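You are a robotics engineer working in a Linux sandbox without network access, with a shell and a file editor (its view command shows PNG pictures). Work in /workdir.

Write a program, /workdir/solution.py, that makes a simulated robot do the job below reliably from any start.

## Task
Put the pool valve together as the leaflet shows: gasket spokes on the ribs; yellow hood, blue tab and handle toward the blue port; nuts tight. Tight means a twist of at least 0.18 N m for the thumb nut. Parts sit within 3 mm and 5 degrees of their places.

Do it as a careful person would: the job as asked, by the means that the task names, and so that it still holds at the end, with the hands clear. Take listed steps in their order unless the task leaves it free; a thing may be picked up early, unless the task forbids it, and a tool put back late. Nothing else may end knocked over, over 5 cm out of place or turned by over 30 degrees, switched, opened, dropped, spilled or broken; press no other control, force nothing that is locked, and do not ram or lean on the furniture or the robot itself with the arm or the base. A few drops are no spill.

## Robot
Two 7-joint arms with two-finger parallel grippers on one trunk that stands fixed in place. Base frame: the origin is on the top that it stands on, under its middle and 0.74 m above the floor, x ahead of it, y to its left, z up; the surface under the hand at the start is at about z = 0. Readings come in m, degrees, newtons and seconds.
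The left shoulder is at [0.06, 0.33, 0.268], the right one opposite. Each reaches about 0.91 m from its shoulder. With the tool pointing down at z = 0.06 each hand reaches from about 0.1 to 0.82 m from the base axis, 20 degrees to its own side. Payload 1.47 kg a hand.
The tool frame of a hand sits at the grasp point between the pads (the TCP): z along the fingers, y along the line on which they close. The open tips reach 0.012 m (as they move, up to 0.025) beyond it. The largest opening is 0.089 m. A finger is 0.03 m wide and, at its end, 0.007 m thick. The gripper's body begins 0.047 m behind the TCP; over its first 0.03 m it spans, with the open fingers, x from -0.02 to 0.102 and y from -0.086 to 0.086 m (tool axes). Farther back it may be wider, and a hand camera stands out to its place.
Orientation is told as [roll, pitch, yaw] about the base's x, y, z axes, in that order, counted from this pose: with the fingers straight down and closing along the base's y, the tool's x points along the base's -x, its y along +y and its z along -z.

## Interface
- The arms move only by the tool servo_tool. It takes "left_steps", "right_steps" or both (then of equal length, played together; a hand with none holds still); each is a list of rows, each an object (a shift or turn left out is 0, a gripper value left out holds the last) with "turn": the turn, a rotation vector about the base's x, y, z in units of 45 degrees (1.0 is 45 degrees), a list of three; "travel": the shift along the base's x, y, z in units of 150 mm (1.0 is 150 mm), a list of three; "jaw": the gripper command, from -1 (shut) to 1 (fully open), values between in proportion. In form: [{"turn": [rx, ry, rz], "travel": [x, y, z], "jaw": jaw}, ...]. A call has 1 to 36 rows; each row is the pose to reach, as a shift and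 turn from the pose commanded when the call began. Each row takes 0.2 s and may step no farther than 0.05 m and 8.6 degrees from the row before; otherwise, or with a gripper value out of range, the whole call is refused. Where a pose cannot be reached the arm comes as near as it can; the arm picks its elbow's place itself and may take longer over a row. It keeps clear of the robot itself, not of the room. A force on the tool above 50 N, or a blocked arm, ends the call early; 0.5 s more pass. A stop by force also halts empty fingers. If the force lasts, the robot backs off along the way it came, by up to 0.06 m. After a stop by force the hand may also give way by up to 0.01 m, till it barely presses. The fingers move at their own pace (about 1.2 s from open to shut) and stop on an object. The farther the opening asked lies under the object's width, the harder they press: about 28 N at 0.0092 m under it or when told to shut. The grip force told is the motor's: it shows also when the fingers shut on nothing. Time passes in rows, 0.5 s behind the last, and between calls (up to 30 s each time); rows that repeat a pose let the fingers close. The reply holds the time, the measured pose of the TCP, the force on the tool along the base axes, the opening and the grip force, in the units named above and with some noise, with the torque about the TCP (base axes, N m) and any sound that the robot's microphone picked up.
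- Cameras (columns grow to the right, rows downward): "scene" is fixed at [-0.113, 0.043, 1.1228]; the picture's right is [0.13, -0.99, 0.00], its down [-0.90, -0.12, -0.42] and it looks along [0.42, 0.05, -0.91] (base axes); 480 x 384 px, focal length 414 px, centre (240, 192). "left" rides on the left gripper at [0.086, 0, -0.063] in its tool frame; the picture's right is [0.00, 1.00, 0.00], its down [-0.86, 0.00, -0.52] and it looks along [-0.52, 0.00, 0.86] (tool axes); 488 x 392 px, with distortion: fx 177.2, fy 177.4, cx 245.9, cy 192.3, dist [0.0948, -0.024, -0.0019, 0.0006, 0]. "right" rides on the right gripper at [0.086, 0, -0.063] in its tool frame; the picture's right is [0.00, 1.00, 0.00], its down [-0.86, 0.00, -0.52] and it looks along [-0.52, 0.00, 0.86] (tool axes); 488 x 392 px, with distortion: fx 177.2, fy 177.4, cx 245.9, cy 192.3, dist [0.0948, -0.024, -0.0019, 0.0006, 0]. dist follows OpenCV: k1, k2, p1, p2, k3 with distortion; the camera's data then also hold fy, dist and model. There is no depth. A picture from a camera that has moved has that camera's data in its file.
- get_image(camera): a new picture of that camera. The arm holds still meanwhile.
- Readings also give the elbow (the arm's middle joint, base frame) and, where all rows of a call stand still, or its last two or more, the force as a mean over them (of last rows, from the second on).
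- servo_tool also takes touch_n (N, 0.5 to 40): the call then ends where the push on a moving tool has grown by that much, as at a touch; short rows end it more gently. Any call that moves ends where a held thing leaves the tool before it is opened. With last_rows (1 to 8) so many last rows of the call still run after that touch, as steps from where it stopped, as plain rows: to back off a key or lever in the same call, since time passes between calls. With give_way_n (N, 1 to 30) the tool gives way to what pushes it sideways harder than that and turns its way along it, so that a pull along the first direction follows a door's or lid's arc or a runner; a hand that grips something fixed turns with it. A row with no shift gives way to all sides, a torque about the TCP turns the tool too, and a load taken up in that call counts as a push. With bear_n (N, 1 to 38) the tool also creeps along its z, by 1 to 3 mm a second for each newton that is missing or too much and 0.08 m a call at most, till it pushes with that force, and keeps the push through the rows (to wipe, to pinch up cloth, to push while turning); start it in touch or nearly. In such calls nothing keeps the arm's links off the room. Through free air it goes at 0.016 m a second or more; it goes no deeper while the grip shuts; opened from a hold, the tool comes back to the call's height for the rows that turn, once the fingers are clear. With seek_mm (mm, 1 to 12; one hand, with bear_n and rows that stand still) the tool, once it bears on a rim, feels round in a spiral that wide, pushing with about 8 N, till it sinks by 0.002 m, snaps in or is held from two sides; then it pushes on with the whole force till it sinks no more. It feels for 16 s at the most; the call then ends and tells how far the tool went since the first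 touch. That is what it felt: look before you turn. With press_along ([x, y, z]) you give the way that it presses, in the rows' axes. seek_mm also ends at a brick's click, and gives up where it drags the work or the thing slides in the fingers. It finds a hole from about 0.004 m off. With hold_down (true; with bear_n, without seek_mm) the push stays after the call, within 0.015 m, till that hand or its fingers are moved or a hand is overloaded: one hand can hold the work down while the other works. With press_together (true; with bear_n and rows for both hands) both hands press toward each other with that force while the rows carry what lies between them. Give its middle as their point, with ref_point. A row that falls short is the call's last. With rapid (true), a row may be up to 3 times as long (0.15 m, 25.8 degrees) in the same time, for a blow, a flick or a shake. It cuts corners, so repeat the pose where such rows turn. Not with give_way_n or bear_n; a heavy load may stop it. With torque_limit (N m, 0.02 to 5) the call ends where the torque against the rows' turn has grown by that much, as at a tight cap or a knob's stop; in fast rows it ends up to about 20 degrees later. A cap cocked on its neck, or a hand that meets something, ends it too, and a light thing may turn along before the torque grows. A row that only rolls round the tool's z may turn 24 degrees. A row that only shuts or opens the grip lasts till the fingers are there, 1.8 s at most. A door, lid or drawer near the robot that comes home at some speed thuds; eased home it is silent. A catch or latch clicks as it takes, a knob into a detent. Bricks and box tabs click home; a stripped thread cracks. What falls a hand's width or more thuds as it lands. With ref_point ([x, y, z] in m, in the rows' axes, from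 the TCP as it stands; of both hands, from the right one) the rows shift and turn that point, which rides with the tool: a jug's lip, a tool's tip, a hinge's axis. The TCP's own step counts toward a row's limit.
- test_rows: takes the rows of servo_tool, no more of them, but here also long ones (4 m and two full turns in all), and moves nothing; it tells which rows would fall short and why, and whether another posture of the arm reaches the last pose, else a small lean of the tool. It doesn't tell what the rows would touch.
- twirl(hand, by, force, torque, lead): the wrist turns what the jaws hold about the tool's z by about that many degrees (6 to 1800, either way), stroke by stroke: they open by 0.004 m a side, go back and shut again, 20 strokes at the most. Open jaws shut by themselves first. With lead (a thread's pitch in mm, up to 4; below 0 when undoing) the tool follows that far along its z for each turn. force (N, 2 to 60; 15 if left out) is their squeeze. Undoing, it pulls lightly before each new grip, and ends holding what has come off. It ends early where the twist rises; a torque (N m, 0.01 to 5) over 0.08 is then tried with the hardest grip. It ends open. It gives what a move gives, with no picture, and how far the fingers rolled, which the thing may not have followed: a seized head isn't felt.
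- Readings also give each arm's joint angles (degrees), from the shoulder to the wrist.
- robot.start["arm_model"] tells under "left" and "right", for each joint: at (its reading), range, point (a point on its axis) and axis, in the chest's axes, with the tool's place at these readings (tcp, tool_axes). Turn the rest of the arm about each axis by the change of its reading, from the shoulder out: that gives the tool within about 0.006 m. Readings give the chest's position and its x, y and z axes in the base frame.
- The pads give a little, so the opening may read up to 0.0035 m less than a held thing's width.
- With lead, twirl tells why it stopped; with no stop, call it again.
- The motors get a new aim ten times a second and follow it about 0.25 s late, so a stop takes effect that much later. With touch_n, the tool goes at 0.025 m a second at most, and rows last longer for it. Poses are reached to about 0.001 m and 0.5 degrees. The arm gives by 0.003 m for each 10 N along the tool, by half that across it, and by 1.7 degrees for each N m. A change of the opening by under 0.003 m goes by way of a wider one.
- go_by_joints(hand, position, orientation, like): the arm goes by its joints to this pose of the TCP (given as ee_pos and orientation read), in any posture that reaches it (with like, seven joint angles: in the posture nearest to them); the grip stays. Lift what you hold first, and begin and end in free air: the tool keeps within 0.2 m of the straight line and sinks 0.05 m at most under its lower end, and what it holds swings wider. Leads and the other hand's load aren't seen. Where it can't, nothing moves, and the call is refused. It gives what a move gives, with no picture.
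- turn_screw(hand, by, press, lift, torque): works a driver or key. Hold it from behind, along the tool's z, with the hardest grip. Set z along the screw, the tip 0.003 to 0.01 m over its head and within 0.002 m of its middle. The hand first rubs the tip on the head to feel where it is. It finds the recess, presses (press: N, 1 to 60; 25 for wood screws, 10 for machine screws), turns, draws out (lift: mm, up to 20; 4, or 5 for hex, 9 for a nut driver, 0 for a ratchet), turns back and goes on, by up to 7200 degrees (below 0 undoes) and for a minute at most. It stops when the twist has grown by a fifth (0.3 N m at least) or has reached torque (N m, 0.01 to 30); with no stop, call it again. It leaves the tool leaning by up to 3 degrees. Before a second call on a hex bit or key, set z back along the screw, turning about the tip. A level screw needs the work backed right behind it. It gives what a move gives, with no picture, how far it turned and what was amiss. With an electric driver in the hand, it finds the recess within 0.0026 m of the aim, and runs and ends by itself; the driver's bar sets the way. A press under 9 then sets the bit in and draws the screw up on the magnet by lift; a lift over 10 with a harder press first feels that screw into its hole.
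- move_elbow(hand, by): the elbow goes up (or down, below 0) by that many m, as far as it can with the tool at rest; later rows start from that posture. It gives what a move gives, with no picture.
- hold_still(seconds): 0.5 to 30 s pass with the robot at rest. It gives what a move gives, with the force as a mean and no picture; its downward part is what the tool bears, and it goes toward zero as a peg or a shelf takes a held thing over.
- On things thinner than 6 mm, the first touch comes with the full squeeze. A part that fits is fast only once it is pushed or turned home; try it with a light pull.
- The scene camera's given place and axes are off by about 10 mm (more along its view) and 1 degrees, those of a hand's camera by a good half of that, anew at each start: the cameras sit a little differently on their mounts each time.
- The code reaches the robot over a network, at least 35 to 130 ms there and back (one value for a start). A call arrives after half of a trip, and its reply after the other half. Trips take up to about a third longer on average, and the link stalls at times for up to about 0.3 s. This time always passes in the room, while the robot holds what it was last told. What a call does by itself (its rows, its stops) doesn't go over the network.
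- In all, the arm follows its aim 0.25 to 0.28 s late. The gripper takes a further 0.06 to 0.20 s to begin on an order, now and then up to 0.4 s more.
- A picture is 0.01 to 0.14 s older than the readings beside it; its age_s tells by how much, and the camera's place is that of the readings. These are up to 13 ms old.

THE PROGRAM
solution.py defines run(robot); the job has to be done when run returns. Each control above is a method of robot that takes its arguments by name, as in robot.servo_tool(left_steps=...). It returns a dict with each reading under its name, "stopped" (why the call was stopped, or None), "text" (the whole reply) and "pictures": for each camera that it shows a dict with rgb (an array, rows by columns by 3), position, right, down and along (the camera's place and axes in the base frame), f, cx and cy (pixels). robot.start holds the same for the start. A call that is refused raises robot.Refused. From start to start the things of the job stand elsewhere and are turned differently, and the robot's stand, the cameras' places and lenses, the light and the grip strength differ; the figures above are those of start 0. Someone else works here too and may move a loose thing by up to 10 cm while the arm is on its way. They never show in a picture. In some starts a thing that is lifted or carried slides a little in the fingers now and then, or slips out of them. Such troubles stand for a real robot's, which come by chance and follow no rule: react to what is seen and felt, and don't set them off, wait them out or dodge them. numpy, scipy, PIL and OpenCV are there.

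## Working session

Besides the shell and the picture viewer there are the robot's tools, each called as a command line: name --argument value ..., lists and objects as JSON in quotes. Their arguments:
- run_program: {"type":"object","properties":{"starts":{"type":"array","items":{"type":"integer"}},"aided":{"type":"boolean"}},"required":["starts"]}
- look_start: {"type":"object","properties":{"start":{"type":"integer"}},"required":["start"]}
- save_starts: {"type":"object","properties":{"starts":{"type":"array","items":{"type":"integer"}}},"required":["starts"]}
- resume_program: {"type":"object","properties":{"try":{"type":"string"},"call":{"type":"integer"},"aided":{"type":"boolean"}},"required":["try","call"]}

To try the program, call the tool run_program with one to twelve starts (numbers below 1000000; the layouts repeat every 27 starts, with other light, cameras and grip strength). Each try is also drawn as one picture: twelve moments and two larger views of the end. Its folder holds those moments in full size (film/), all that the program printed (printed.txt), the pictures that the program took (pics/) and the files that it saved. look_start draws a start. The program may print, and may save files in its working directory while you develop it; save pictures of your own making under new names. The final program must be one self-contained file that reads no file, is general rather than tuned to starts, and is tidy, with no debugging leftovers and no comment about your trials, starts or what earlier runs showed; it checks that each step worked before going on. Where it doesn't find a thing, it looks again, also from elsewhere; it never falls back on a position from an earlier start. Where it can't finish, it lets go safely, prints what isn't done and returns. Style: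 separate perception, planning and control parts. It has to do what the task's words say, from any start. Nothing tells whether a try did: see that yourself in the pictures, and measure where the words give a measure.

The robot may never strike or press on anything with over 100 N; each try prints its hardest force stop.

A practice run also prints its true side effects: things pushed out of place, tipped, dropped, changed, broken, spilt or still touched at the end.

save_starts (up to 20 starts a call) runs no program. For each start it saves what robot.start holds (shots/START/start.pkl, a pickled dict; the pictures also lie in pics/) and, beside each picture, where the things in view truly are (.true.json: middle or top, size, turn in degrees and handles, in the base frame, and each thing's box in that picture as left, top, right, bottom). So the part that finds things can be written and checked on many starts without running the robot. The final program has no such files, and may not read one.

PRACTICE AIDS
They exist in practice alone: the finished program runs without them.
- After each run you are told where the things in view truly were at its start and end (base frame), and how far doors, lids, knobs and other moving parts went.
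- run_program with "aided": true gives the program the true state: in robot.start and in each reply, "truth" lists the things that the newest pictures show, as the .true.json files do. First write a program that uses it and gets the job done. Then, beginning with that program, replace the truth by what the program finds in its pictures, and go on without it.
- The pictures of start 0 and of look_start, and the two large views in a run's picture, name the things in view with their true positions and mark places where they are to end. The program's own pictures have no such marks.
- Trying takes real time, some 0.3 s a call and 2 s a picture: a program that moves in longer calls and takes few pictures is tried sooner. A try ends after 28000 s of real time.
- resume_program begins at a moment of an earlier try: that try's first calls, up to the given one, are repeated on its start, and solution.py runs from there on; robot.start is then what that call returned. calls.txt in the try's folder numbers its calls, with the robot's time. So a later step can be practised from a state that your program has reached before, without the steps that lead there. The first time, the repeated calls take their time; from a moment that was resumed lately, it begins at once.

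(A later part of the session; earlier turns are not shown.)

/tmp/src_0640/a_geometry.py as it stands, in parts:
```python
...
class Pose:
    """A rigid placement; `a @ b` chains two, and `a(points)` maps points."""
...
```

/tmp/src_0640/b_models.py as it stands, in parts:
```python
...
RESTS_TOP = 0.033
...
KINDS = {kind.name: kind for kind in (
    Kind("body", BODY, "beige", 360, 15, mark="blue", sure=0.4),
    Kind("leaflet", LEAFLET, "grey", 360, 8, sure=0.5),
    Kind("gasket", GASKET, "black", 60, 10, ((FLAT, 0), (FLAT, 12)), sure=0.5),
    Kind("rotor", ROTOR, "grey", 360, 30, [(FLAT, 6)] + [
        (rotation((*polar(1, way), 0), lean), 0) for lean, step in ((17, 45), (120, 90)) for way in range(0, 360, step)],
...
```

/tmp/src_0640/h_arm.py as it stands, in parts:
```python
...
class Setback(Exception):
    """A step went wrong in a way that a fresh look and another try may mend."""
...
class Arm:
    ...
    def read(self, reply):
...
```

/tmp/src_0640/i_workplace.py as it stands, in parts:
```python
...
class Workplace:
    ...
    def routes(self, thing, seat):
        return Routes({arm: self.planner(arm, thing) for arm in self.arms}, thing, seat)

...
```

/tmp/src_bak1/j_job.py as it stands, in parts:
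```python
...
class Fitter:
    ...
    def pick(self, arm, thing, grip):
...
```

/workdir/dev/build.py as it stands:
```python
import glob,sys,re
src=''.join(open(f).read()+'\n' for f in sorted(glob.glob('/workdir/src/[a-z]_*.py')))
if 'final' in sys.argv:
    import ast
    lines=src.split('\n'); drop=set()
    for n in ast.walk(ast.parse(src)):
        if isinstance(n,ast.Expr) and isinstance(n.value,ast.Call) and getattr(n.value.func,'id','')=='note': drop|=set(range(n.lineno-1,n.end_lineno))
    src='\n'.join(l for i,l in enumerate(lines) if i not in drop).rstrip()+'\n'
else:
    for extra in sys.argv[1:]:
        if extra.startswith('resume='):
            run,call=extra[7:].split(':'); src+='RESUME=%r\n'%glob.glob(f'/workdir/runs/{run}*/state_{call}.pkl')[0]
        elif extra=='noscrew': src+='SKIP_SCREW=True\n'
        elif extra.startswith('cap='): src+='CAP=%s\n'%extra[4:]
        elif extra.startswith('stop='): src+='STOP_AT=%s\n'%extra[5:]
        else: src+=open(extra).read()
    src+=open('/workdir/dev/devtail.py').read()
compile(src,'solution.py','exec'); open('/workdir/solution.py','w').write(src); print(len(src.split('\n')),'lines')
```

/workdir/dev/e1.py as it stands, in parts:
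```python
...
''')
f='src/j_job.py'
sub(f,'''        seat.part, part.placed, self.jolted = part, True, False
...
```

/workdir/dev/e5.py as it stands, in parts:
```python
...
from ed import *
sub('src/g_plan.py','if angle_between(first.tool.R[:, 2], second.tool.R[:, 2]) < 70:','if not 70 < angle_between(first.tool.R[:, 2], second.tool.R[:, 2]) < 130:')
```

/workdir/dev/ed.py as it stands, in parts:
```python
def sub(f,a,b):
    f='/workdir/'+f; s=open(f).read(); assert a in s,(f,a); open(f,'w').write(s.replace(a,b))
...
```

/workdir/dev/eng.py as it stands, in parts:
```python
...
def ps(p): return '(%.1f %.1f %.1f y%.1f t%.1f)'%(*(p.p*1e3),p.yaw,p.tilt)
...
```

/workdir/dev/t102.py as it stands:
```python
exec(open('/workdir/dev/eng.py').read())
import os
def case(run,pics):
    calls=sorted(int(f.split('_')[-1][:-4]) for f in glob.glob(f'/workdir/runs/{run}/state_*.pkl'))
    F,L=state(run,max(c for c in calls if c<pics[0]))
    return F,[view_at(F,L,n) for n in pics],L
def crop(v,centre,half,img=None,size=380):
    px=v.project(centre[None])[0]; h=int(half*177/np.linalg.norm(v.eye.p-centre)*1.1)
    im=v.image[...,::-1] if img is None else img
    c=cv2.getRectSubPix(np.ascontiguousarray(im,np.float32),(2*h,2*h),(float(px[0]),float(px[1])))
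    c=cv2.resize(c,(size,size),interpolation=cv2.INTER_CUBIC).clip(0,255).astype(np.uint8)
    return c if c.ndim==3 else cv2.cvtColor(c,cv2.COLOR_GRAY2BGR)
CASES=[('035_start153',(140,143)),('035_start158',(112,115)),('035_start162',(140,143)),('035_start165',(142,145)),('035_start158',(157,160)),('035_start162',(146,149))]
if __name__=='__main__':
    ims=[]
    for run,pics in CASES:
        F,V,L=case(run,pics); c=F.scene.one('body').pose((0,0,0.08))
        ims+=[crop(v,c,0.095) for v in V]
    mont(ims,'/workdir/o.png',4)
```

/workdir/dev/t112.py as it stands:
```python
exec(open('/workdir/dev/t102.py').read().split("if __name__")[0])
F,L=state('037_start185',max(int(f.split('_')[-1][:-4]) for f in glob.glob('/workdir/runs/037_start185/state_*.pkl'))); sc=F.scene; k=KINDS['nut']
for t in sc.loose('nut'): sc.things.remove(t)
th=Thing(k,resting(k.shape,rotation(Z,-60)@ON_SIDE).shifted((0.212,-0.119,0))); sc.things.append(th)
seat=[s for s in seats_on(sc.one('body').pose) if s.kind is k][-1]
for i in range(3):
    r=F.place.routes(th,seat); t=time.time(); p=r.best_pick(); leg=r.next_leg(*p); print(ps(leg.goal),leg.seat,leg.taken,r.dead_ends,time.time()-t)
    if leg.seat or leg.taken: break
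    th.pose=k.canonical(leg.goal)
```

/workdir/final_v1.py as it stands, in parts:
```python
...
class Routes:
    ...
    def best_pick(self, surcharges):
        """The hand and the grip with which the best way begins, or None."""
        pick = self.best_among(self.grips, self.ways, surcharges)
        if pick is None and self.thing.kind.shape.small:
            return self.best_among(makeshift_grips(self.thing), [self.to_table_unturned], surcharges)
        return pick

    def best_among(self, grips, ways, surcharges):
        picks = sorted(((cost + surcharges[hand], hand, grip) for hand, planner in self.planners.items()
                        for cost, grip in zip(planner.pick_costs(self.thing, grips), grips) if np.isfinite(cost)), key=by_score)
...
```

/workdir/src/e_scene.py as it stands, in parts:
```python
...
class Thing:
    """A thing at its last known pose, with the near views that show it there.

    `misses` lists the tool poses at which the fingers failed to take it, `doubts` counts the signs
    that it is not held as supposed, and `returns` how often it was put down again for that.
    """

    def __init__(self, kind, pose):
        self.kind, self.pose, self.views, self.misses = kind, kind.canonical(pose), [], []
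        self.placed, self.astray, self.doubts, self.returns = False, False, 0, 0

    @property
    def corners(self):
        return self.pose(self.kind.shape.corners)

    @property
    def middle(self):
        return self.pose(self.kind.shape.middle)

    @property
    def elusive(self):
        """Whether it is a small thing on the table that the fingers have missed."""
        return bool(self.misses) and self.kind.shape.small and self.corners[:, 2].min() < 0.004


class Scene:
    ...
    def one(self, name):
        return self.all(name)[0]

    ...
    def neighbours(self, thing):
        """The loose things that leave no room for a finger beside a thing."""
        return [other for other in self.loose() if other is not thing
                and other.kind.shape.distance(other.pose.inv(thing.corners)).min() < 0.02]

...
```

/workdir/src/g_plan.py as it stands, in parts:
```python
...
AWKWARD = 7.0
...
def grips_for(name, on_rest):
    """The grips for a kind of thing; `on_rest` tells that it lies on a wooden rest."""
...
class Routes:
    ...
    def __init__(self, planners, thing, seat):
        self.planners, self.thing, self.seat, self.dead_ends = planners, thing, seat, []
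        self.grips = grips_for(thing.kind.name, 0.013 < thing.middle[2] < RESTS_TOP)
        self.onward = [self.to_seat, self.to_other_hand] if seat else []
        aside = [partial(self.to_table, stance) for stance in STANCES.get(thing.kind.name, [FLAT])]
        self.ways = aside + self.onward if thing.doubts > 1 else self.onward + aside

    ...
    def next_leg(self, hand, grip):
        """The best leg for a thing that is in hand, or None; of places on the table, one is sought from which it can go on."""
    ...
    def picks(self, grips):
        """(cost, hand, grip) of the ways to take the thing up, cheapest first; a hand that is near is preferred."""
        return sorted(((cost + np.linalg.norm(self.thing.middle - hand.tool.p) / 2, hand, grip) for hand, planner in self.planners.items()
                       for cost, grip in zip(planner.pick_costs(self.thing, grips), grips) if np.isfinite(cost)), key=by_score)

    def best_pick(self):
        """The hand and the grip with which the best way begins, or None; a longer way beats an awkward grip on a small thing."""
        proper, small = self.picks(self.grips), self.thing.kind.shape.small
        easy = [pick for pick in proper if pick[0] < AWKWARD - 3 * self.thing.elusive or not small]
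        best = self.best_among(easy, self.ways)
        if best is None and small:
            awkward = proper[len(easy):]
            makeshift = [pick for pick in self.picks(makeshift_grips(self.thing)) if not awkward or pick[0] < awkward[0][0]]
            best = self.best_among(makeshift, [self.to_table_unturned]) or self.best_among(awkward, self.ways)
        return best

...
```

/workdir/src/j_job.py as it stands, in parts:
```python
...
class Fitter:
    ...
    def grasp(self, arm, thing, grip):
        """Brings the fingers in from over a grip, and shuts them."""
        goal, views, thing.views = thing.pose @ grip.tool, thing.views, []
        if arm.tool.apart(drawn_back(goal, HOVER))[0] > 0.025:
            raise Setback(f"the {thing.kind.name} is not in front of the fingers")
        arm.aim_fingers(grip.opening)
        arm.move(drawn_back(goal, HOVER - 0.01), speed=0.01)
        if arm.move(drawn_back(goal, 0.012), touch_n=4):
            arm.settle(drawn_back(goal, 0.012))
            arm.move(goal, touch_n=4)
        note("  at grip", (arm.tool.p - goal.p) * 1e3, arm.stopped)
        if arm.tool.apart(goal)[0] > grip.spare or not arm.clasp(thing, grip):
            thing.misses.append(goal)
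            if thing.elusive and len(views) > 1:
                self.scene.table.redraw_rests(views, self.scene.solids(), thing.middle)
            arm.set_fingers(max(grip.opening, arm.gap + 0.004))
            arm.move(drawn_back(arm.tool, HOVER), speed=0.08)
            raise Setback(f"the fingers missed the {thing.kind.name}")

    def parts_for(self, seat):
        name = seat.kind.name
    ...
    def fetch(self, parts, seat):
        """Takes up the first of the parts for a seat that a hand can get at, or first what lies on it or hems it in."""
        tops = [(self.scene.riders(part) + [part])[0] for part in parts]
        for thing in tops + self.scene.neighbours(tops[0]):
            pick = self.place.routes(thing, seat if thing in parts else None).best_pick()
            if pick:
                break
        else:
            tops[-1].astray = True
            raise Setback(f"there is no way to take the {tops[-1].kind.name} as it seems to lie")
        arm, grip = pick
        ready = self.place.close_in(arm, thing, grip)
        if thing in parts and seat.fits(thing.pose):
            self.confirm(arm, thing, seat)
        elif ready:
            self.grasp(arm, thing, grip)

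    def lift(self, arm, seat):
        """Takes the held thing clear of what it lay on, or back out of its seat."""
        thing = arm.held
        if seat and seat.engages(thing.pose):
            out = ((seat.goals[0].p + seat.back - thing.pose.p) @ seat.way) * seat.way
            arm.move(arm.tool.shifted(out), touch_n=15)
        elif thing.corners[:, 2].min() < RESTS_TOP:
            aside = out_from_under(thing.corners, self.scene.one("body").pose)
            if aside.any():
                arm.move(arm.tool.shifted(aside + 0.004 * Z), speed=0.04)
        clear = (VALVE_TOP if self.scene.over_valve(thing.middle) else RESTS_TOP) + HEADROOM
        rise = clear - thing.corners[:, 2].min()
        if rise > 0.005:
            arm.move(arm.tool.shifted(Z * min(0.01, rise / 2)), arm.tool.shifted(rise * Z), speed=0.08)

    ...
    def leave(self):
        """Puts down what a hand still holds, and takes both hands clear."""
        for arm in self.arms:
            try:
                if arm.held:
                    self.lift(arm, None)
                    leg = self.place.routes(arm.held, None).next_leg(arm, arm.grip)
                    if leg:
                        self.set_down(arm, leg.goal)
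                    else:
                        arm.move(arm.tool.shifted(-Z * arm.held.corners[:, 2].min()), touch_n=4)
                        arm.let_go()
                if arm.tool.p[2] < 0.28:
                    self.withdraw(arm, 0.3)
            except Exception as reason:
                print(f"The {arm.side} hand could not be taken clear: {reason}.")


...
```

View /workdir/o1.png

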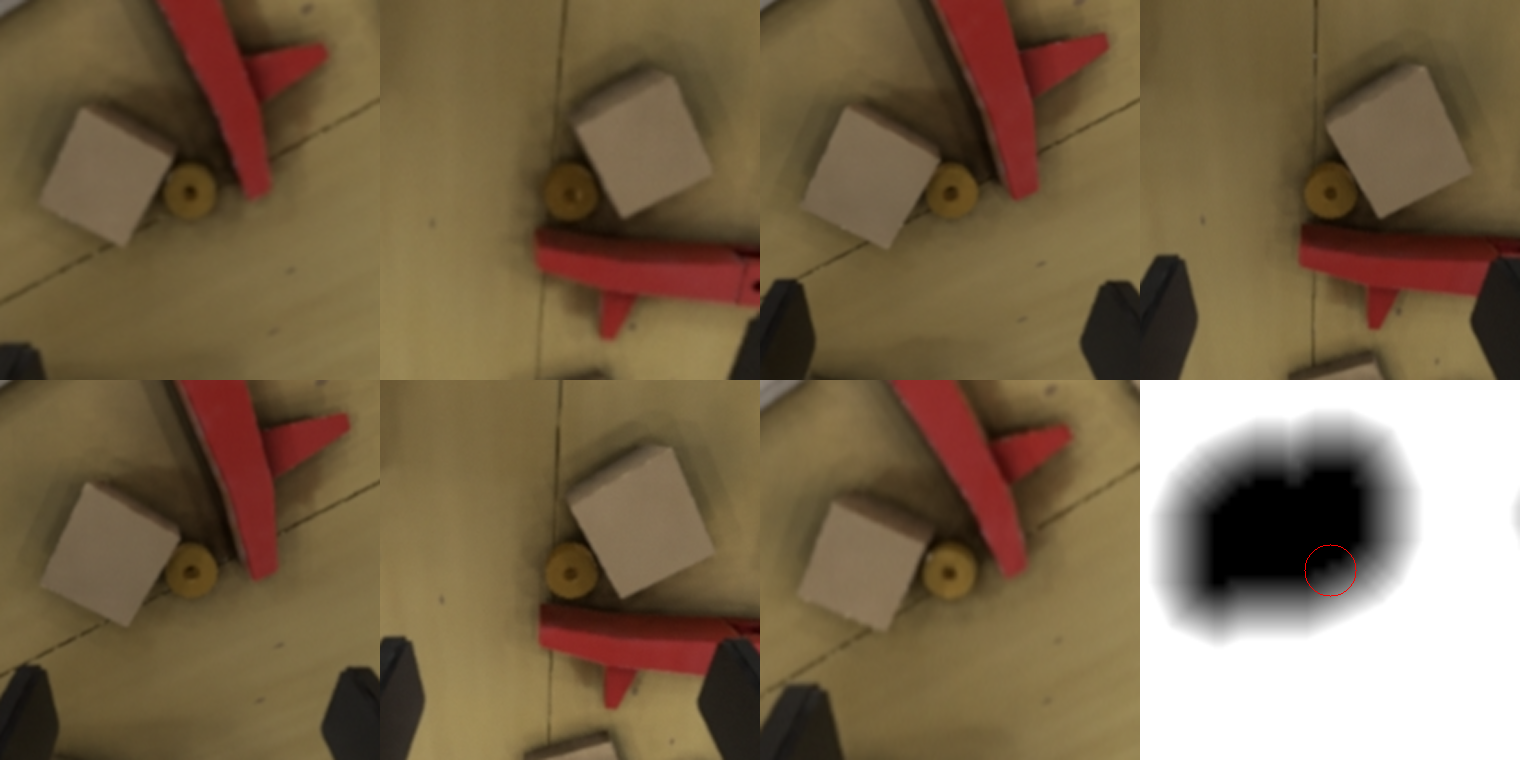

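View /workdir/o.png

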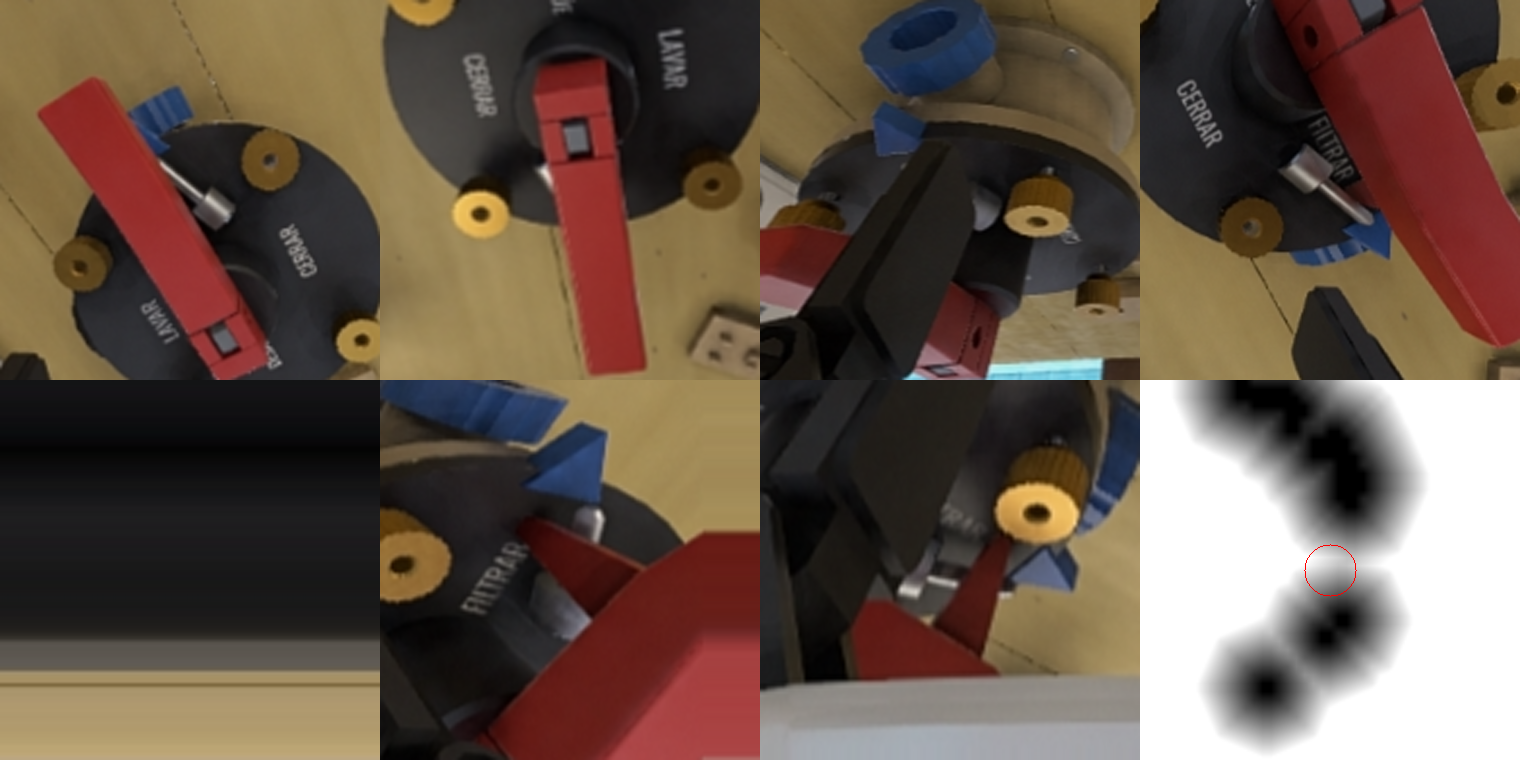

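```bash
cd /workdir && cat > /tmp/e6.py <<'EOF'
import sys; sys.path.append('dev')
from ed import sub
sub('src/e_scene.py','''    @property
    def elusive(self):
        """Whether it is a small thing on the table that the fingers have missed."""
        return bool(self.misses) and self.kind.shape.small and self.corners[:, 2].min() < 0.004
''','''    @property
    def bottom(self):
        return self.corners[:, 2].min()

    @property
    def on_rest(self):
        return bool(self.bottom > 0.005 and self.middle[2] < RESTS_TOP)

    @property
    def elusive(self):
        """Whether it is a small thing on the table that the fingers have missed."""
        return bool(self.misses) and self.kind.shape.small and self.bottom < 0.005
''')
sub('src/g_plan.py','''grips_for(thing.kind.name, 0.013 < thing.middle[2] < RESTS_TOP)''','''grips_for(thing.kind.name, thing.on_rest)''')
sub('src/g_plan.py','''        """The hand and the grip with which the best way begins, or None; a longer way beats an awkward grip on a small thing."""
        proper, small = self.picks(self.grips), self.thing.kind.shape.small
        easy = [pick for pick in proper if pick[0] < AWKWARD - 3 * self.thing.elusive or not small]
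''','''        """The hand and the grip with which the best way begins, or None.

        For a small thing that is not on its rest, a longer way beats an awkward grip.
        """
        proper, small = self.picks(self.grips), self.thing.kind.shape.small
        limit = AWKWARD - 3 * self.thing.elusive if small and not self.thing.on_rest else np.inf
        easy = [pick for pick in proper if pick[0] < limit]
''')
sub('src/j_job.py','''        for thing in tops + self.scene.neighbours(tops[0]):
''','''        beside = self.scene.neighbours(tops[0])
        for thing in beside + tops if tops[0].elusive and len(tops[0].misses) > 1 else tops + beside:
''')
sub('src/j_job.py','''            raise Setback(f"the fingers missed the {thing.kind.name}")
''','''            raise Setback(f"the fingers missed the {thing.kind.name}")
        thing.misses.clear()
''')
sub('src/j_job.py','''elif thing.corners[:, 2].min() < RESTS_TOP:''','''elif thing.bottom < RESTS_TOP:''')
sub('src/j_job.py','''clear - thing.corners[:, 2].min()''','''clear - thing.bottom''')
sub('src/j_job.py','''-Z * arm.held.corners[:, 2].min()''','''-Z * arm.held.bottom''')
EOF
python3 /tmp/e6.py; export OPENBLAS_NUM_THREADS=1; cat > dev/t115.py <<'EOF'
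exec(open('/workdir/dev/t102.py').read().split("if __name__")[0])
F,V,L=case('038_start197',(590,593)); sc=F.scene; k=KINDS['nut']
th=Thing(k,Pose((0.4743,-0.0993,0))); sc.things.append(th)
print([t.kind.name for t in sc.neighbours(th)], ps(sc.one('handle').pose))
h=sc.one('handle'); r=F.place.routes(h,None); p=r.best_pick(); print(ps(r.next_leg(*p).goal))
EOF
python3 dev/t115.py;  g(){ grep -E "choose|SETBACK|FAULT|find|clasp|at grip|track|STEP|INSPECT|regard" runs/038_start$1/notes.txt | awk -v a=$2 -v b=$3 '$1+0>=a && $1+0<=b' | sed -E 's/stopped in row.*\|/STOP |/; s/stopped in row.*/STOP/' | cut -c1-175; echo; }; g 196 580 905; grep -B3 -A1 "no clear way\|did not get to" runs/038_start199/notes.txt runs/038_start202/notes.txt | cut -c1-260
```

```text
['handle'] (565.7 -155.7 12.4 y173.9 t89.3)
choose handle (565.7 -155.7 12.4 y173.9 t89.3) table 0.615 right (534.2 -140.5 29.8 y-6.1 t179.2)
(646.3 -416.1 12.2 y180.0 t90.0)
 580.0 find nut [ 0.4604 -0.1972  0.1451] 0.5003 (456.2 -247.1 0.9 y-5.3 t2.3) | err [-0.5  1.8 -2.6] true y178 t66
 591.5   track nut 0.4695 (456.8 -247.1 -0.2 y4.3 t1.9) 2 | err [ 0.1  2.  -3.7] true y178 t66
 604.8 find nut [ 0.34 -0.1  -0.  ] 0.4357 (454.7 -255.0 5.6 y179.9 t51.5) | err [-2.3  0.7 -1.1] true y178 t66
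 616.9   track nut 0.4468 (457.0 -246.8 0.4 y-0.6 t1.3) 2 | err [ 0.2  2.2 -3.1] true y178 t66
 630.0 find nut [ 0.45 -0.1   0.  ] 0.4732 (455.0 -247.7 -1.4 y0.2 t0.5) | err [-2.   1.3 -4.9] true y178 t66
 641.9   track nut 0.4574 (456.7 -247.0 -0.0 y-3.2 t1.2) 2 | err [-0.1  2.1 -3.5] true y178 t66
 655.2 find nut [ 0.45  -0.328  0.   ] 0.4485 (457.3 -247.8 0.3 y0.2 t0.1) | err [ 0.3  1.2 -3.2] true y178 t66
 666.5   track nut 0.4416 (456.6 -247.1 0.5 y6.7 t0.4) 2 | err [-0.3  1.9 -3. ] true y178 t66
 680.9 find nut [ 0.2 -0.1  0. ] 0 (52.0 -212.0 0.0 y0.0 t0.0) | err [-120.   302.    -0.5] true y123 t0
 690.8 find nut [ 0.2   -0.328  0.   ] 0.09208 (17.9 -439.6 12.7 y116.3 t89.9) | err [-146.4   78.1    3.7] true y123 t0
 703.6 find nut [0.45  0.128 0.   ] 0 (330.0 264.0 0.0 y0.0 t0.0) | err [-127.   513.    -3.5] true y178 t66
 715.8 find nut [ 0.45  -0.556  0.   ] 0.142 (269.6 -451.0 -0.0 y0.0 t0.0) | err [-90.4  27.   -0.5] true y23 t0
 730.1 find nut [0.2   0.128 0.   ] 0.09906 (204.6 19.5 5.4 y-29.0 t48.6) | err [-255.5  262.9   -1. ] true y178 t66
 746.2 find nut [ 0.2   -0.556  0.   ] 0.2194 (33.2 -660.5 12.5 y-23.0 t90.1) | err [-142.1 -154.4    3.5] true y123 t0
 762.6   track nut 0 (26.6 -668.8 11.7 y-27.1 t91.4) 2 | err [-149.2 -162.4    2.5] true y123 t0
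 776.9 find nut [0.45  0.356 0.   ] 0 (330.0 260.0 0.0 y0.0 t0.0) | err [-127.   509.    -3.5] true y178 t66
 784.7 find nut [0.2   0.356 0.   ] 0.06409 (333.8 257.0 12.8 y79.7 t88.7) | err [-114.9  504.5    1. ] true y178 t66
 798.6 find nut [ 0.3489 -0.1     0.0528] 0.4395 (454.9 -255.8 5.1 y179.2 t52.1) | err [-2.  -0.1 -1.7] true y178 t66
 811.7   track nut 0.4284 (458.3 -255.1 5.6 y-169.4 t52.0) 2 | err [ 0.   0.5 -1.1] true y178 t66
 811.7 choose nut (456.8 -247.1 0.2 y0.0 t1.9) to_seat 0.8631 right (457.8 -246.8 29.7 y-30.0 t178.1) | err [ 0.1  2.  -3.3] true y178 t66
 821.7   track nut 0.4168 (457.2 -246.7 -0.8 y-2.3 t1.5) 4 | err [ 0.4  2.3 -4.3] true y178 t66
 831.6   at grip [ 0.88  1.42 27.13] STOP
 834.8 SETBACK the fingers missed the nut 
 837.5 choose nut (457.2 -246.7 0.2 y0.0 t1.5) to_table_unturned 2.116 right (454.0 -237.3 27.0 y-70.0 t180.0) | err [ 0.4  2.3 -3.3] true y178 t66
 845.9   track nut 0.5029 (457.0 -247.8 -0.1 y0.2 t0.9) 2 | err [-0.2  1.2 -3.6] true y178 t66
 857.7   at grip [ 0.4149 -0.2655  0.4411] None 
 859.0   clasp nut 0.0237 0.02534 [-0.08  0.25 -0.12] 
 860.6 choose nut (510.0 -420.1 0.1 y-0.0 t1.0) to_seat 0.349 right (510.0 -419.6 29.6 y-10.0 t179.0) | err [150.   58.   -0.4] true y23 t0
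 865.0   regard nut (509.5 -420.1 60.6 y59.9 t3.3) 0.2824 | err [ 1.  -0.  -1.9] true y-108 t67
 871.4 choose nut (510.4 -419.1 1.6 y0.0 t1.0) to_seat 0.303 right (510.5 -418.6 31.1 y-10.0 t179.0) | err [  1.4   1.  -60.9] true y-108 t67
 880.1   track nut 0.7641 (515.5 -420.3 12.2 y-99.0 t89.7) 2 | err [1.1 0.1 0.2] true y-99 t90
 880.1 choose nut (515.5 -420.3 12.6 y-99.0 t89.7) table 2.064 right (504.2 -418.5 29.6 y-9.0 t179.7) | err [1.1 0.1 0.6] true y-99 t90
 894.7   track nut 0.7264 (515.1 -420.3 11.9 y-99.1 t89.5) 4 | err [ 0.7  0.  -0. ] true y-99 t90
 902.5   at grip [-0.2247 -0.4688  0.0719] None 
 903.9   clasp nut 0.0239 0.0252 [ 0.03 -0.05  0.2 ] 

runs/038_start199/notes.txt- 132.9 INSPECT gasket 0.9021 (290.0 -48.9 50.5 y30.4 t0.4) [1.11 0.4 ] 1 | err [0.  0.1 0.5] true y-150 t0
runs/038_start199/notes.txt- 132.9 STEP 1 rotor after call 72 
runs/038_start199/notes.txt- 132.9 choose rotor (100.4 197.0 17.9 y-104.2 t16.9) to_seat 2.62 left (71.6 182.6 110.5 y-100.2 t152.1) | err [-0.9 -1.1  1.3] true y-105 t17
runs/038_start199/notes.txt: 132.9 SETBACK the left arm has no clear way 
runs/038_start199/notes.txt- 132.9 choose rotor (100.4 197.0 17.9 y-104.2 t16.9) to_seat 4.47 left (75.7 186.8 77.4 y37.6 t143.6) | err [-0.9 -1.1  1.3] true y-105 t17
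runs/038_start199/notes.txt: 132.9 SETBACK the left arm has no clear way 
runs/038_start199/notes.txt- 132.9 choose rotor (100.4 197.0 17.9 y-104.2 t16.9) to_seat 4.908 left (74.4 189.5 77.3 y-165.8 t143.1) | err [-0.9 -1.1  1.3] true y-105 t17
--
runs/038_start202/notes.txt- 680.7 travel left (323.0 -100.8 88.7 y113.0 t134.9) [0.0013 0.3147] [  53.   30.   26.  110.  -58.   75. -139.] [  79.   27.   -4.  111.  -47.   65. -146.] None 
runs/038_start202/notes.txt- 681.8   picture 379 left 
runs/038_start202/notes.txt- 682.7 travel left (329.1 -97.2 81.6 y30.1 t134.9) [ 0.01 79.99] [  53.   30.   26.  110.  -58.   75. -140.] [ 78.  28.  -4. 111. -47.  64. 135.] None 
runs/038_start202/notes.txt: 682.7 SETBACK the left arm did not get to its pose 
runs/038_start202/notes.txt- 684.3 choose nut (397.0 -57.9 15.0 y-59.9 t90.1) to_seat 7.671 left (372.0 -72.4 32.2 y30.1 t134.9) | err [0.7 0.8 3. ] true y-60 t90
runs/038_start202/notes.txt- 686.5 travel left (323.0 -100.8 88.7 y113.0 t134.9) [0.0009 0.2583] [  53.   30.   26.  110.  -58.   75. -139.] [  79.   27.   -4.  111.  -47.   65. -146.] None 
runs/038_start202/notes.txt- 687.6   picture 385 left 
runs/038_start202/notes.txt- 688.5 travel left (329.1 -97.2 81.6 y30.1 t134.9) [ 0.01 79.99] [  53.   30.   26.  110.  -58.   75. -139.] [ 78.  28.  -4. 111. -47.  64. 135.] None 
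runs/038_start202/notes.txt: 688.5 SETBACK the left arm did not get to its pose 
runs/038_start202/notes.txt- 690.0 choose nut (397.0 -57.9 15.0 y-59.9 t90.1) table 7.919 left (381.0 -67.2 36.0 y-149.9 t151.9) | err [0.7 0.8 3. ] true y-60 t90
```

```bash
cd /workdir && export OPENBLAS_NUM_THREADS=1; python3 dev/build.py final && cat > dev/unused.py <<'EOF'
import ast,re,collections,builtins
src=open('/workdir/solution.py').read(); T=ast.parse(src)
used=collections.Counter()
for n in ast.walk(T):
    if isinstance(n,ast.Name) and isinstance(n.ctx,ast.Load): used[n.id]+=1
    if isinstance(n,ast.Attribute) and isinstance(n.ctx,ast.Load): used[n.attr]+=1
defs=set()
for n in ast.walk(T):
    if isinstance(n,(ast.FunctionDef,ast.ClassDef)): defs.add(n.name)
    if isinstance(n,ast.Name) and isinstance(n.ctx,ast.Store): defs.add(n.id)
    if isinstance(n,ast.Attribute) and isinstance(n.ctx,ast.Store): defs.add(n.attr)
    if isinstance(n,(ast.Import,ast.ImportFrom)): defs|={(a.asname or a.name) for a in n.names}
    if isinstance(n,ast.arg): defs.add(n.arg)
    if isinstance(n,ast.ExceptHandler) and n.name: defs.add(n.name)
print('unused',sorted(d for d in defs if not used[d] and not d.startswith('_')))
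print('undefined',sorted({n.id for n in ast.walk(T) if isinstance(n,ast.Name)}-defs-set(dir(builtins))))
for f in ast.walk(T):
    if isinstance(f,ast.FunctionDef):
        loads={n.id for n in ast.walk(f) if isinstance(n,ast.Name) and isinstance(n.ctx,ast.Load)}
        st={n.id for n in ast.walk(f) if isinstance(n,ast.Name) and isinstance(n.ctx,ast.Store)}|{a.arg for a in f.args.args}
        u=[s for s in st-loads if s not in('_','self')]
        if u: print(f.name,u)
print('long',[(i+1,len(l)) for i,l in enumerate(src.split('\n')) if len(l)>135])
EOF
python3 dev/unused.py; grep -n -i -E "note\(|truth|open\(|pickle|debug|todo|start [0-9]|trial|traceback" solution.py; sed -n 1,40p solution.py; (python3 dev/t9.py 0 4 18 > /tmp/a.txt &  python3 dev/t112.py; wait; cat /tmp/a.txt)
```

```text
2377 lines
unused ['force', 'text']
undefined []
pinches ['cosine']
long [(812, 136), (1663, 138), (2183, 145), (2192, 138)]
import re
from contextlib import suppress
from copy import copy
from functools import cached_property, lru_cache, partial
from itertools import product
from operator import itemgetter

import cv2
import numpy as np
from scipy.linalg import block_diag
from scipy.ndimage import gaussian_filter, map_coordinates, maximum_filter
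from scipy.spatial import ConvexHull
from scipy.spatial.transform import Rotation, Slerp

# ======================================================================================
# Geometry: poses and solids
# ======================================================================================

MM = 0.001
X, Y, Z = np.eye(3)
by_score = itemgetter(0)


def unit(v):
    return v / np.maximum(np.linalg.norm(v, axis=-1, keepdims=True), 1e-12)


def rotation(axis, degrees):
    return Rotation.from_rotvec(unit(np.asarray(axis, float)) * np.radians(degrees)).as_matrix()


def turn_between(a, b):
    """Rotation vector in degrees that takes the orientation a to b."""
    return Rotation.from_matrix(b @ a.T).as_rotvec(degrees=True)


def angle_between(a, b):
    return np.degrees(np.arctan2(np.linalg.norm(np.cross(a, b)), np.dot(a, b)))


choose nut (219.4 -114.7 12.6 y-60.0 t90.0) table 2.243 left (212.0 -119.0 29.7 y-60.0 t180.0)
choose nut (218.5 120.0 12.6 y-90.0 t90.0) to_seat 5.955 left (189.7 120.0 29.9 y-0.0 t135.0)
(218.5 120.0 12.6 y-90.0 t90.0) None None [array([ 0.22, -0.12,  0.01])] 21.00878930091858
choose nut (218.5 120.0 12.6 y-90.0 t90.0) to_seat 5.955 left (189.7 120.0 29.9 y-0.0 t135.0)
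(287.3 -53.4 99.5 y-149.7 t0.0) <__main__.Seat object at 0x7ff9ad553450> None [] 1.1675050258636475
0 gas:r0/1.0 rot:l9/0.4 was:r7/0.7 spr:l0/0.4 cov:l0/0.3 nut:r0/0.0 nut:r7/0.2 nut:r0/0.0 nut:r0/0.0 han:lH0/3.4(3s) pin:r18/1.4
4 gas:l0/1.8 rot:l2/0.8 was:l0/1.6(3s) spr:l28/0.9 cov:r0/0.0 nut:l0/0.5 nut:l7/1.1(4s) nut:l28/0.7 nut:l0/0.9 han:lH0/3.2(3s) pin:l18/2.7
18 gas:l0/1.2+rider rot:l1/0.5 was:r0/0.7(3s) spr:r7/0.2 cov:l15/0.4 nut:l0/0.0 nut:l0/0.6 nut:l0/0.2 nut:r0/0.0 han:l0/0.4 pin:r18/1.4
```

```bash
cd /workdir && grep -n "\.force\|\.text\b" solution.py dev/devtail.py | cut -c1-170; for n in 812 1663 2183 2192; do sed -n ${n}p solution.py; done; cat src/b_models.py src/c_view.py | head -230
```

```text
solution.py:1732:        self.force = np.array(reading.get("mean force", reading["contact_force"]))
solution.py:1733:        self.torque, self.stopped, self.text = np.array(reading["torque"]), reply["stopped"], reply["text"]
            if match > max(0.15, 0.7 * tried[0][0]) and len(alike) < count and not any(np.allclose(stance, s, atol=0.1) for s in alike):
        return sorted(((cost + np.linalg.norm(self.thing.middle - hand.tool.p) / 2, hand, grip) for hand, planner in self.planners.items()
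                arm.move(arm.tool.shifted(seat.way * (left() + 0.002)), speed=left() / 4, touch_n=6 if remedy and seat.kind.name != "pin" else 3)
        flush = Pose(seat.pose((0, 0, PIN.corners[:, 2].min() - pad)) + (tip_reach(0) - 0.005) * Z, np.c_[level, np.cross(-Z, level), -Z])

# ======================================================================================
# Models: the gripper and the things on the table (solids in mm)
# ======================================================================================

FULL_GAP = 0.0889
CAMERA = Pose((0.0862, 0, -0.063), np.array([(0, 1, 0), (-0.8552, 0, -0.5183), (-0.5183, 0, 0.8552)]).T)
DOWN = np.diag([-1.0, 1.0, -1.0])


def tip_reach(gap):
    """How far the finger tips stand beyond the TCP at this opening."""
    return np.sqrt(0.055 ** 2 - (gap / 2 - 0.009) ** 2) - 0.0299


def polar(radius, degrees):
    return radius * np.cos(np.radians(degrees)), radius * np.sin(np.radians(degrees))


def link(a, b, radius, half_width):
    return Solid([(x, *np.add(end, polar(radius, turn))) for x in (-half_width, half_width)
                  for end in (a, b) for turn in range(0, 360, 45)], "black")


def slab(outline, half_width, colour):
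    """An outline in x and z, spread evenly to both sides in y."""
    return Solid([(x, y, z) for x, z in outline for y in (-half_width, half_width)], colour)


@lru_cache(maxsize=None)
def fingers(gap):
    inner, tip, solids = gap / 2 / MM, tip_reach(gap) / MM - 0.8, []
    for s in (-1, 1):
        joint, elbow = (s * (inner + 11), tip - 46), (s * (inner + 26), tip - 61)
        solids += [block((-14.8, 14.8), (s * inner, s * (inner + 7.5)), (tip - 39, tip), "black"),
                   block((-9, 9), (s * (inner + 5), s * (inner + 12.5)), (tip - 46, tip - 9), "black"),
                   link(joint, (s * 20, -76), 7.5, 15), link(joint, elbow, 7, 7), link(elbow, (s * 35, -91), 7, 7)]
    return Shape(*solids, block((-20, 20), (-50, 50), (-80, -47), "white"))


STUDS = [np.array([*polar(75, turn), 0]) for turn in (45, 225, 135, 315)]
BODY = Shape(
    barrel(83.6, (0, 5.5), "beige"), barrel(65, (1, 84), "beige"), barrel(87.7, (74.7, 85), "beige"),
    barrel(57.9, (50, 120), None), barrel((57.9, 60.8), (80.9, 85), None), barrel(50.1, (8, 50), None),
    *[block((-55, 55), (-4.45, 4.45), (7, 50), "beige", turn) for turn in (0, 60, 120)],
    barrel(13.3, (7, 50), "beige"), barrel(5.8, (12, 50), None),
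    *[barrel(2.7, (85, 105.6), "steel", at) for at in STUDS],
    *[barrel(radius, span, colour, (0, 0, 42), axis) for axis, ring in ((X, "blue"), (Y, "black"), (-X, "black"))
      for radius, span, colour in ((27.5, (87.5, 105.5), ring), (15.5, (87.5, 105.5), None))])
GASKET = Shape(barrel(56.4, (0, 8), "black"), barrel(50, (0, 8), None),
               *[block((-54, 54), (-3.55, 3.55), (0, 8), "black", turn) for turn in (0, 60, 120)],
               barrel(13.1, (0, 8), "black"), barrel(6, (0, 8), None))
ROTOR = Shape(
    barrel(55, (-2, 8), "grey"), barrel(17.8, (8, 18.3), "grey"), barrel(8.9, (18.3, 67), "grey"),
    barrel(4.5, (-16, -2), "grey"), slab([(s * x, z) for s in (-1, 1) for x, z in ((7.6, 67), (7.6, 87.2), (4.8, 90))], 3.8, "grey"),
    barrel(3.8, (-3.8, 3.8), None, (0, 0, 79.5), Y),
    Solid([(*polar(r, turn), z) for turn in (-32, 0, 32)
           for r, z in ((18.6, 8), (18.6, 18.3), (54.8, 8), (48.3, 18.3))], "yellow"))
WASHER = Shape(barrel(17, (0, 6), "white"), barrel(10.1, (0, 6), None))
SPRING = Shape(barrel(15, (0, 24), "steel"), barrel(11.7, (0, 24), None))
COVER = Shape(barrel(87.7, (0, 8), "black"), barrel(26, (8, 40.5), "black"), barrel(9.5, (0, 41), None),
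              *[barrel(3.3, (0, 8.3), None, at) for at in STUDS], prism([(80, -13), (80, 13), (104, 0)], (2, 10), "blue"))
NUT = Shape(barrel(7.5, (0, 6), "brass"), barrel(12.6, (6, 17), "brass"), barrel(3.3, (0, 16), None),
            barrel((3.3, 4.2), (16, 17), None))
HANDLE = Shape(
    slab([(-19.7, 0), (-19.7, 23.6), (9, 23.6), (9, 0)], 12.2, "red"),
    slab([(9, 0), (9, 23.6), (71.8, 21.4), (71.8, 3.4)], 12.2, "red"),
    slab([(71.8, 3.4), (71.8, 21.4), (112.3, 26.1), (112.3, 13.8)], 12.2, "red"),
    slab([(51.6, 5), (74.4, 5), (63.3, -33.9), (70.1, -33.9)], 3.5, "red"),
    block((-8.3, 8.3), (-4.6, 4.6), (0, 23.6), None), barrel(3.8, (-12.2, 12.2), None, (0, 0, 12.3), Y))
PIN = Shape(barrel(8, (-15.6, 0), "steel"), barrel(3, (0, 28.6), "steel"), barrel((3, 1.5), (28.6, 31.2), "steel"))
LEAFLET = Shape(Solid([(x, y, z) for x in (-210, 210) for y, z in ((-96, 0), (45, 265), (50, 265), (96, 0))], "grey"))
ARM_BASE = Shape(barrel(69, (0, 16), "white"), barrel(55, (16, 200), "white"), barrel(64, (200, 320), "white"))
OWN_COLUMN = Shape(barrel(80, (60, 320), "white"))
OTHER_COLUMN = Shape(barrel(100, (120, 560), "white"))
WALL = Shape(block((-1000, 1000), (15, 300), (0, 380), "white"), block((-1000, 1000), (100, 300), (380, 900), "white"))
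RESTS_TOP = 0.033
POLE = Shape(block((-130, 55), (-45, 45), (0, 130), "black"), block((-130, 10), (-30, 30), (130, 900), "black"))


def resting(shape, R):
    """The pose in which a shape with this attitude touches z = 0 and has its middle over the origin."""
    x, y, _ = R @ shape.middle
    return Pose((-x, -y, -(shape.corners @ R[2]).min()), R)


class Kind:
    """A sort of thing: its shape, its symmetry about z in degrees (0: round) and how it may rest.

    `rests` lists attitudes, each with the height of its support; `mark` is a second colour
    that tells which way the thing points.
    """

    def __init__(self, name, shape, colour, period, yaw_step, rests=((np.eye(3), 0),), mark=None, sure=0.6):
        self.name, self.shape, self.colour, self.period, self.mark = name, shape, colour, period, mark
        self.yaw_step, self.sure, self.resting_poses = yaw_step, sure, []
        self.supports = {support * MM for _, support in rests}
        for attitude, support in rests:
            for yaw in np.arange(0, max(period, 1) if abs(attitude[2, 2]) > 0.999 else 360, yaw_step):
                self.resting_poses.append(resting(shape, rotation(Z, yaw) @ attitude).shifted(support * MM * Z))

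    def canonical(self, pose):
        """The same placement, no lower than the table; z is up where both ends are alike, x level where a round thing lies."""
        pose = pose.shifted(Z * max(0.0, -pose(self.shape.corners)[:, 2].min()))
        if self.name in ("gasket", "washer", "spring") and pose.tilt > 90:
            pose = pose @ Pose(2 * self.shape.middle[2] * Z, rotation(X, 180))
        if not self.period:
            axis = pose.R[:, 2]
            x = unit(np.cross(Z if abs(axis[2]) < 0.9 else Y, axis))
            pose = Pose(pose.p, np.c_[x, np.cross(axis, x), axis])
        return pose


FLAT, ON_SIDE = np.eye(3), rotation(X, 90)
KINDS = {kind.name: kind for kind in (
    Kind("body", BODY, "beige", 360, 15, mark="blue", sure=0.4),
    Kind("leaflet", LEAFLET, "grey", 360, 8, sure=0.5),
    Kind("gasket", GASKET, "black", 60, 10, ((FLAT, 0), (FLAT, 12)), sure=0.5),
    Kind("rotor", ROTOR, "grey", 360, 30, [(FLAT, 6)] + [
        (rotation((*polar(1, way), 0), lean), 0) for lean, step in ((17, 45), (120, 90)) for way in range(0, 360, step)],
        mark="yellow"),
    Kind("washer", WASHER, "white", 0, 45),
    Kind("spring", SPRING, "steel", 0, 30, ((FLAT, 0), (ON_SIDE, 0)), sure=0.7),
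    Kind("cover", COVER, "black", 360, 15, mark="blue", sure=0.5),
    Kind("nut", NUT, "brass", 0, 24, [(rotation(X, lean), 0) for lean in (0, 180, 90, 50)]),
    Kind("handle", HANDLE, "red", 360, 15, [(rotation(X, lean), 0) for lean in (90, -90, 0, 180)] + [(rotation(Y, -22), 0)]),
    Kind("pin", PIN, "steel", 0, 20, ((ON_SIDE, 10), (ON_SIDE, 0)), sure=0.5))}

# ======================================================================================
# Perception: pictures, and fitting shapes to them
# ======================================================================================

WORK_AREA = np.array([(0.0, -0.84), (0.74, 0.84)])
QUICK, THOROUGH = (2.5, 1.5, 0.8), (5, 3.5, 2.5, 2, 1.5, 1, 0.8)
FROM_AFAR = (18, 14, 12, 10, 8, 6, 5, 4, 3, 3, 2, 2, 1.2, 1.2, 0.8, 0.7)


def table_grid(box, step, height=0.0):
    xs, ys = (np.arange(low, high, step) for low, high in box.T)
    return np.stack(np.broadcast_arrays(xs[:, None], ys, height), -1)


def sample(image, pixels):
    """Bilinear samples of an image at an array of pixels."""
    flat, width = pixels.reshape(-1, 2), 1024
    padded = np.zeros(((len(flat) // width + 1) * width, 2), np.float32)
    padded[:len(flat)] = flat
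    values = cv2.remap(image, padded.reshape(-1, width, 2), None, cv2.INTER_LINEAR, borderMode=cv2.BORDER_REPLICATE)
    return values.reshape(-1, *image.shape[2:])[:len(flat)].reshape(*pixels.shape[:-1], *image.shape[2:])


def ramp(values, low, high):
    return np.clip((values - low) / (high - low), 0, 1)


class Camera:
    """A hand camera: its true place on the tool, and the tint in which it shows the table."""

    def __init__(self):
        self.mount, self.table_tint = CAMERA, None

    def learn_tint(self, views):
        tints = []
        for view in views:
            points = table_grid(WORK_AREA, 0.02).reshape(-1, 3)
            tints.append(sample(view.tints(), view.project(points[view.sees(points)])))
        tints = np.vstack(tints)
        warm = tints[:, 1] < np.percentile(tints[:, 1], 25) + 0.1
        self.table_tint = np.median(tints[warm], axis=0)

    def find_mount(self, views):
        """Places the camera to a few mm by the dark outline of the open fingers."""
        shape, eye = fingers(round(views[0].gap, 3)), CAMERA.p
        points, tangents = shape.outline(eye)
        out = unit(np.cross(tangents, points - eye))
        ahead, behind = (np.isfinite(shape.cast(eye, points + s * MM * out - eye)[0]) for s in (1, -1))
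        rim = (ahead != behind) & (points[:, 2] > -0.02)
        points, out = points[rim], np.where(ahead[rim, None], -out[rim], out[rim])
        light = np.log(np.max([view.image.mean(2) for view in views], axis=0) + 10)
        best = np.zeros(3)
        for spans, steps, width in (((16, 16, 42), (2, 2, 3), 2.0), ((3, 3, 5), (0.5, 0.5, 1), 0.8)):
            axes = [np.arange(-span, span + 0.01, step) * MM for span, step in zip(spans, steps)]
            shifts = best + np.stack(np.meshgrid(*axes), -1).reshape(-1, 3)
            smooth = cv2.GaussianBlur(light, (0, 0), width)
            outside, inside = (sample(smooth, views[0].project(
                CAMERA.inv(points + s * width * MM * out) - shifts[:, None], Pose())) for s in (1, -1))
            best = shifts[(np.clip(outside - inside, -0.5, 0.5).mean(1) - 0.3 * inside.std(1)).argmax()]
        self.mount = CAMERA @ Pose(best)


class View:
    """One picture of a hand camera, with the pose and opening of that hand."""

    def __init__(self, picture, camera, tool, gap):
        self.image = np.asarray(picture["rgb"], np.float32)
        self.focal = np.array([picture["f"], picture.get("fy", picture["f"])])
        self.centre = np.array([picture["cx"], picture["cy"]]) - 0.5
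        self.lens = picture.get("dist", [0.0] * 5)
        self.size = np.array(self.image.shape[1::-1])
        self.camera, self.tool, self.gap, self.masks = camera, tool, gap, {}

    @property
    def eye(self):
        return self.tool @ self.camera.mount

    def project(self, points, eye=None):
        """Pixels of base-frame points; those out of the lens's field land far outside."""
        eye = eye or self.eye
        local = (points - eye.p) @ eye.R
        depth = np.maximum(local[..., 2], 1e-4)
        x, y = local[..., 0] / depth, local[..., 1] / depth
        r2 = np.minimum(x * x + y * y, 3.5)
        k1, k2, p1, p2, k3 = self.lens
        radial = 1 + r2 * (k1 + r2 * (k2 + r2 * k3))
        bent = np.stack([x * radial + 2 * p1 * x * y + p2 * (r2 + 2 * x * x),
                         y * radial + 2 * p2 * x * y + p1 * (r2 + 2 * y * y)], -1)
        return np.where((r2 < 3.5)[..., None], bent * self.focal + self.centre, -1e3)

    def sees(self, points, screens=(), wary=False):
        """Which points lie in the picture and behind neither the own gripper nor a (shape, pose) screen.

        A wary look takes the screens to be a little larger than they are.
        """
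        pixels, eye = self.project(points), self.eye.p
        seen = ((pixels > 2) & (pixels < self.size - 3)).all(-1)
        rays = points - eye
        gripper = fingers(round(self.gap, 3)), self.tool, (1.7 if wary else 0.7) * MM
        grown = [(shape, pose, 2 * MM + 0.04 * shape.radius if wary else -0.2 * MM) for shape, pose in screens]
        for shape, pose, margin in [gripper] + grown:
            centre = pose(shape.middle) - eye
```

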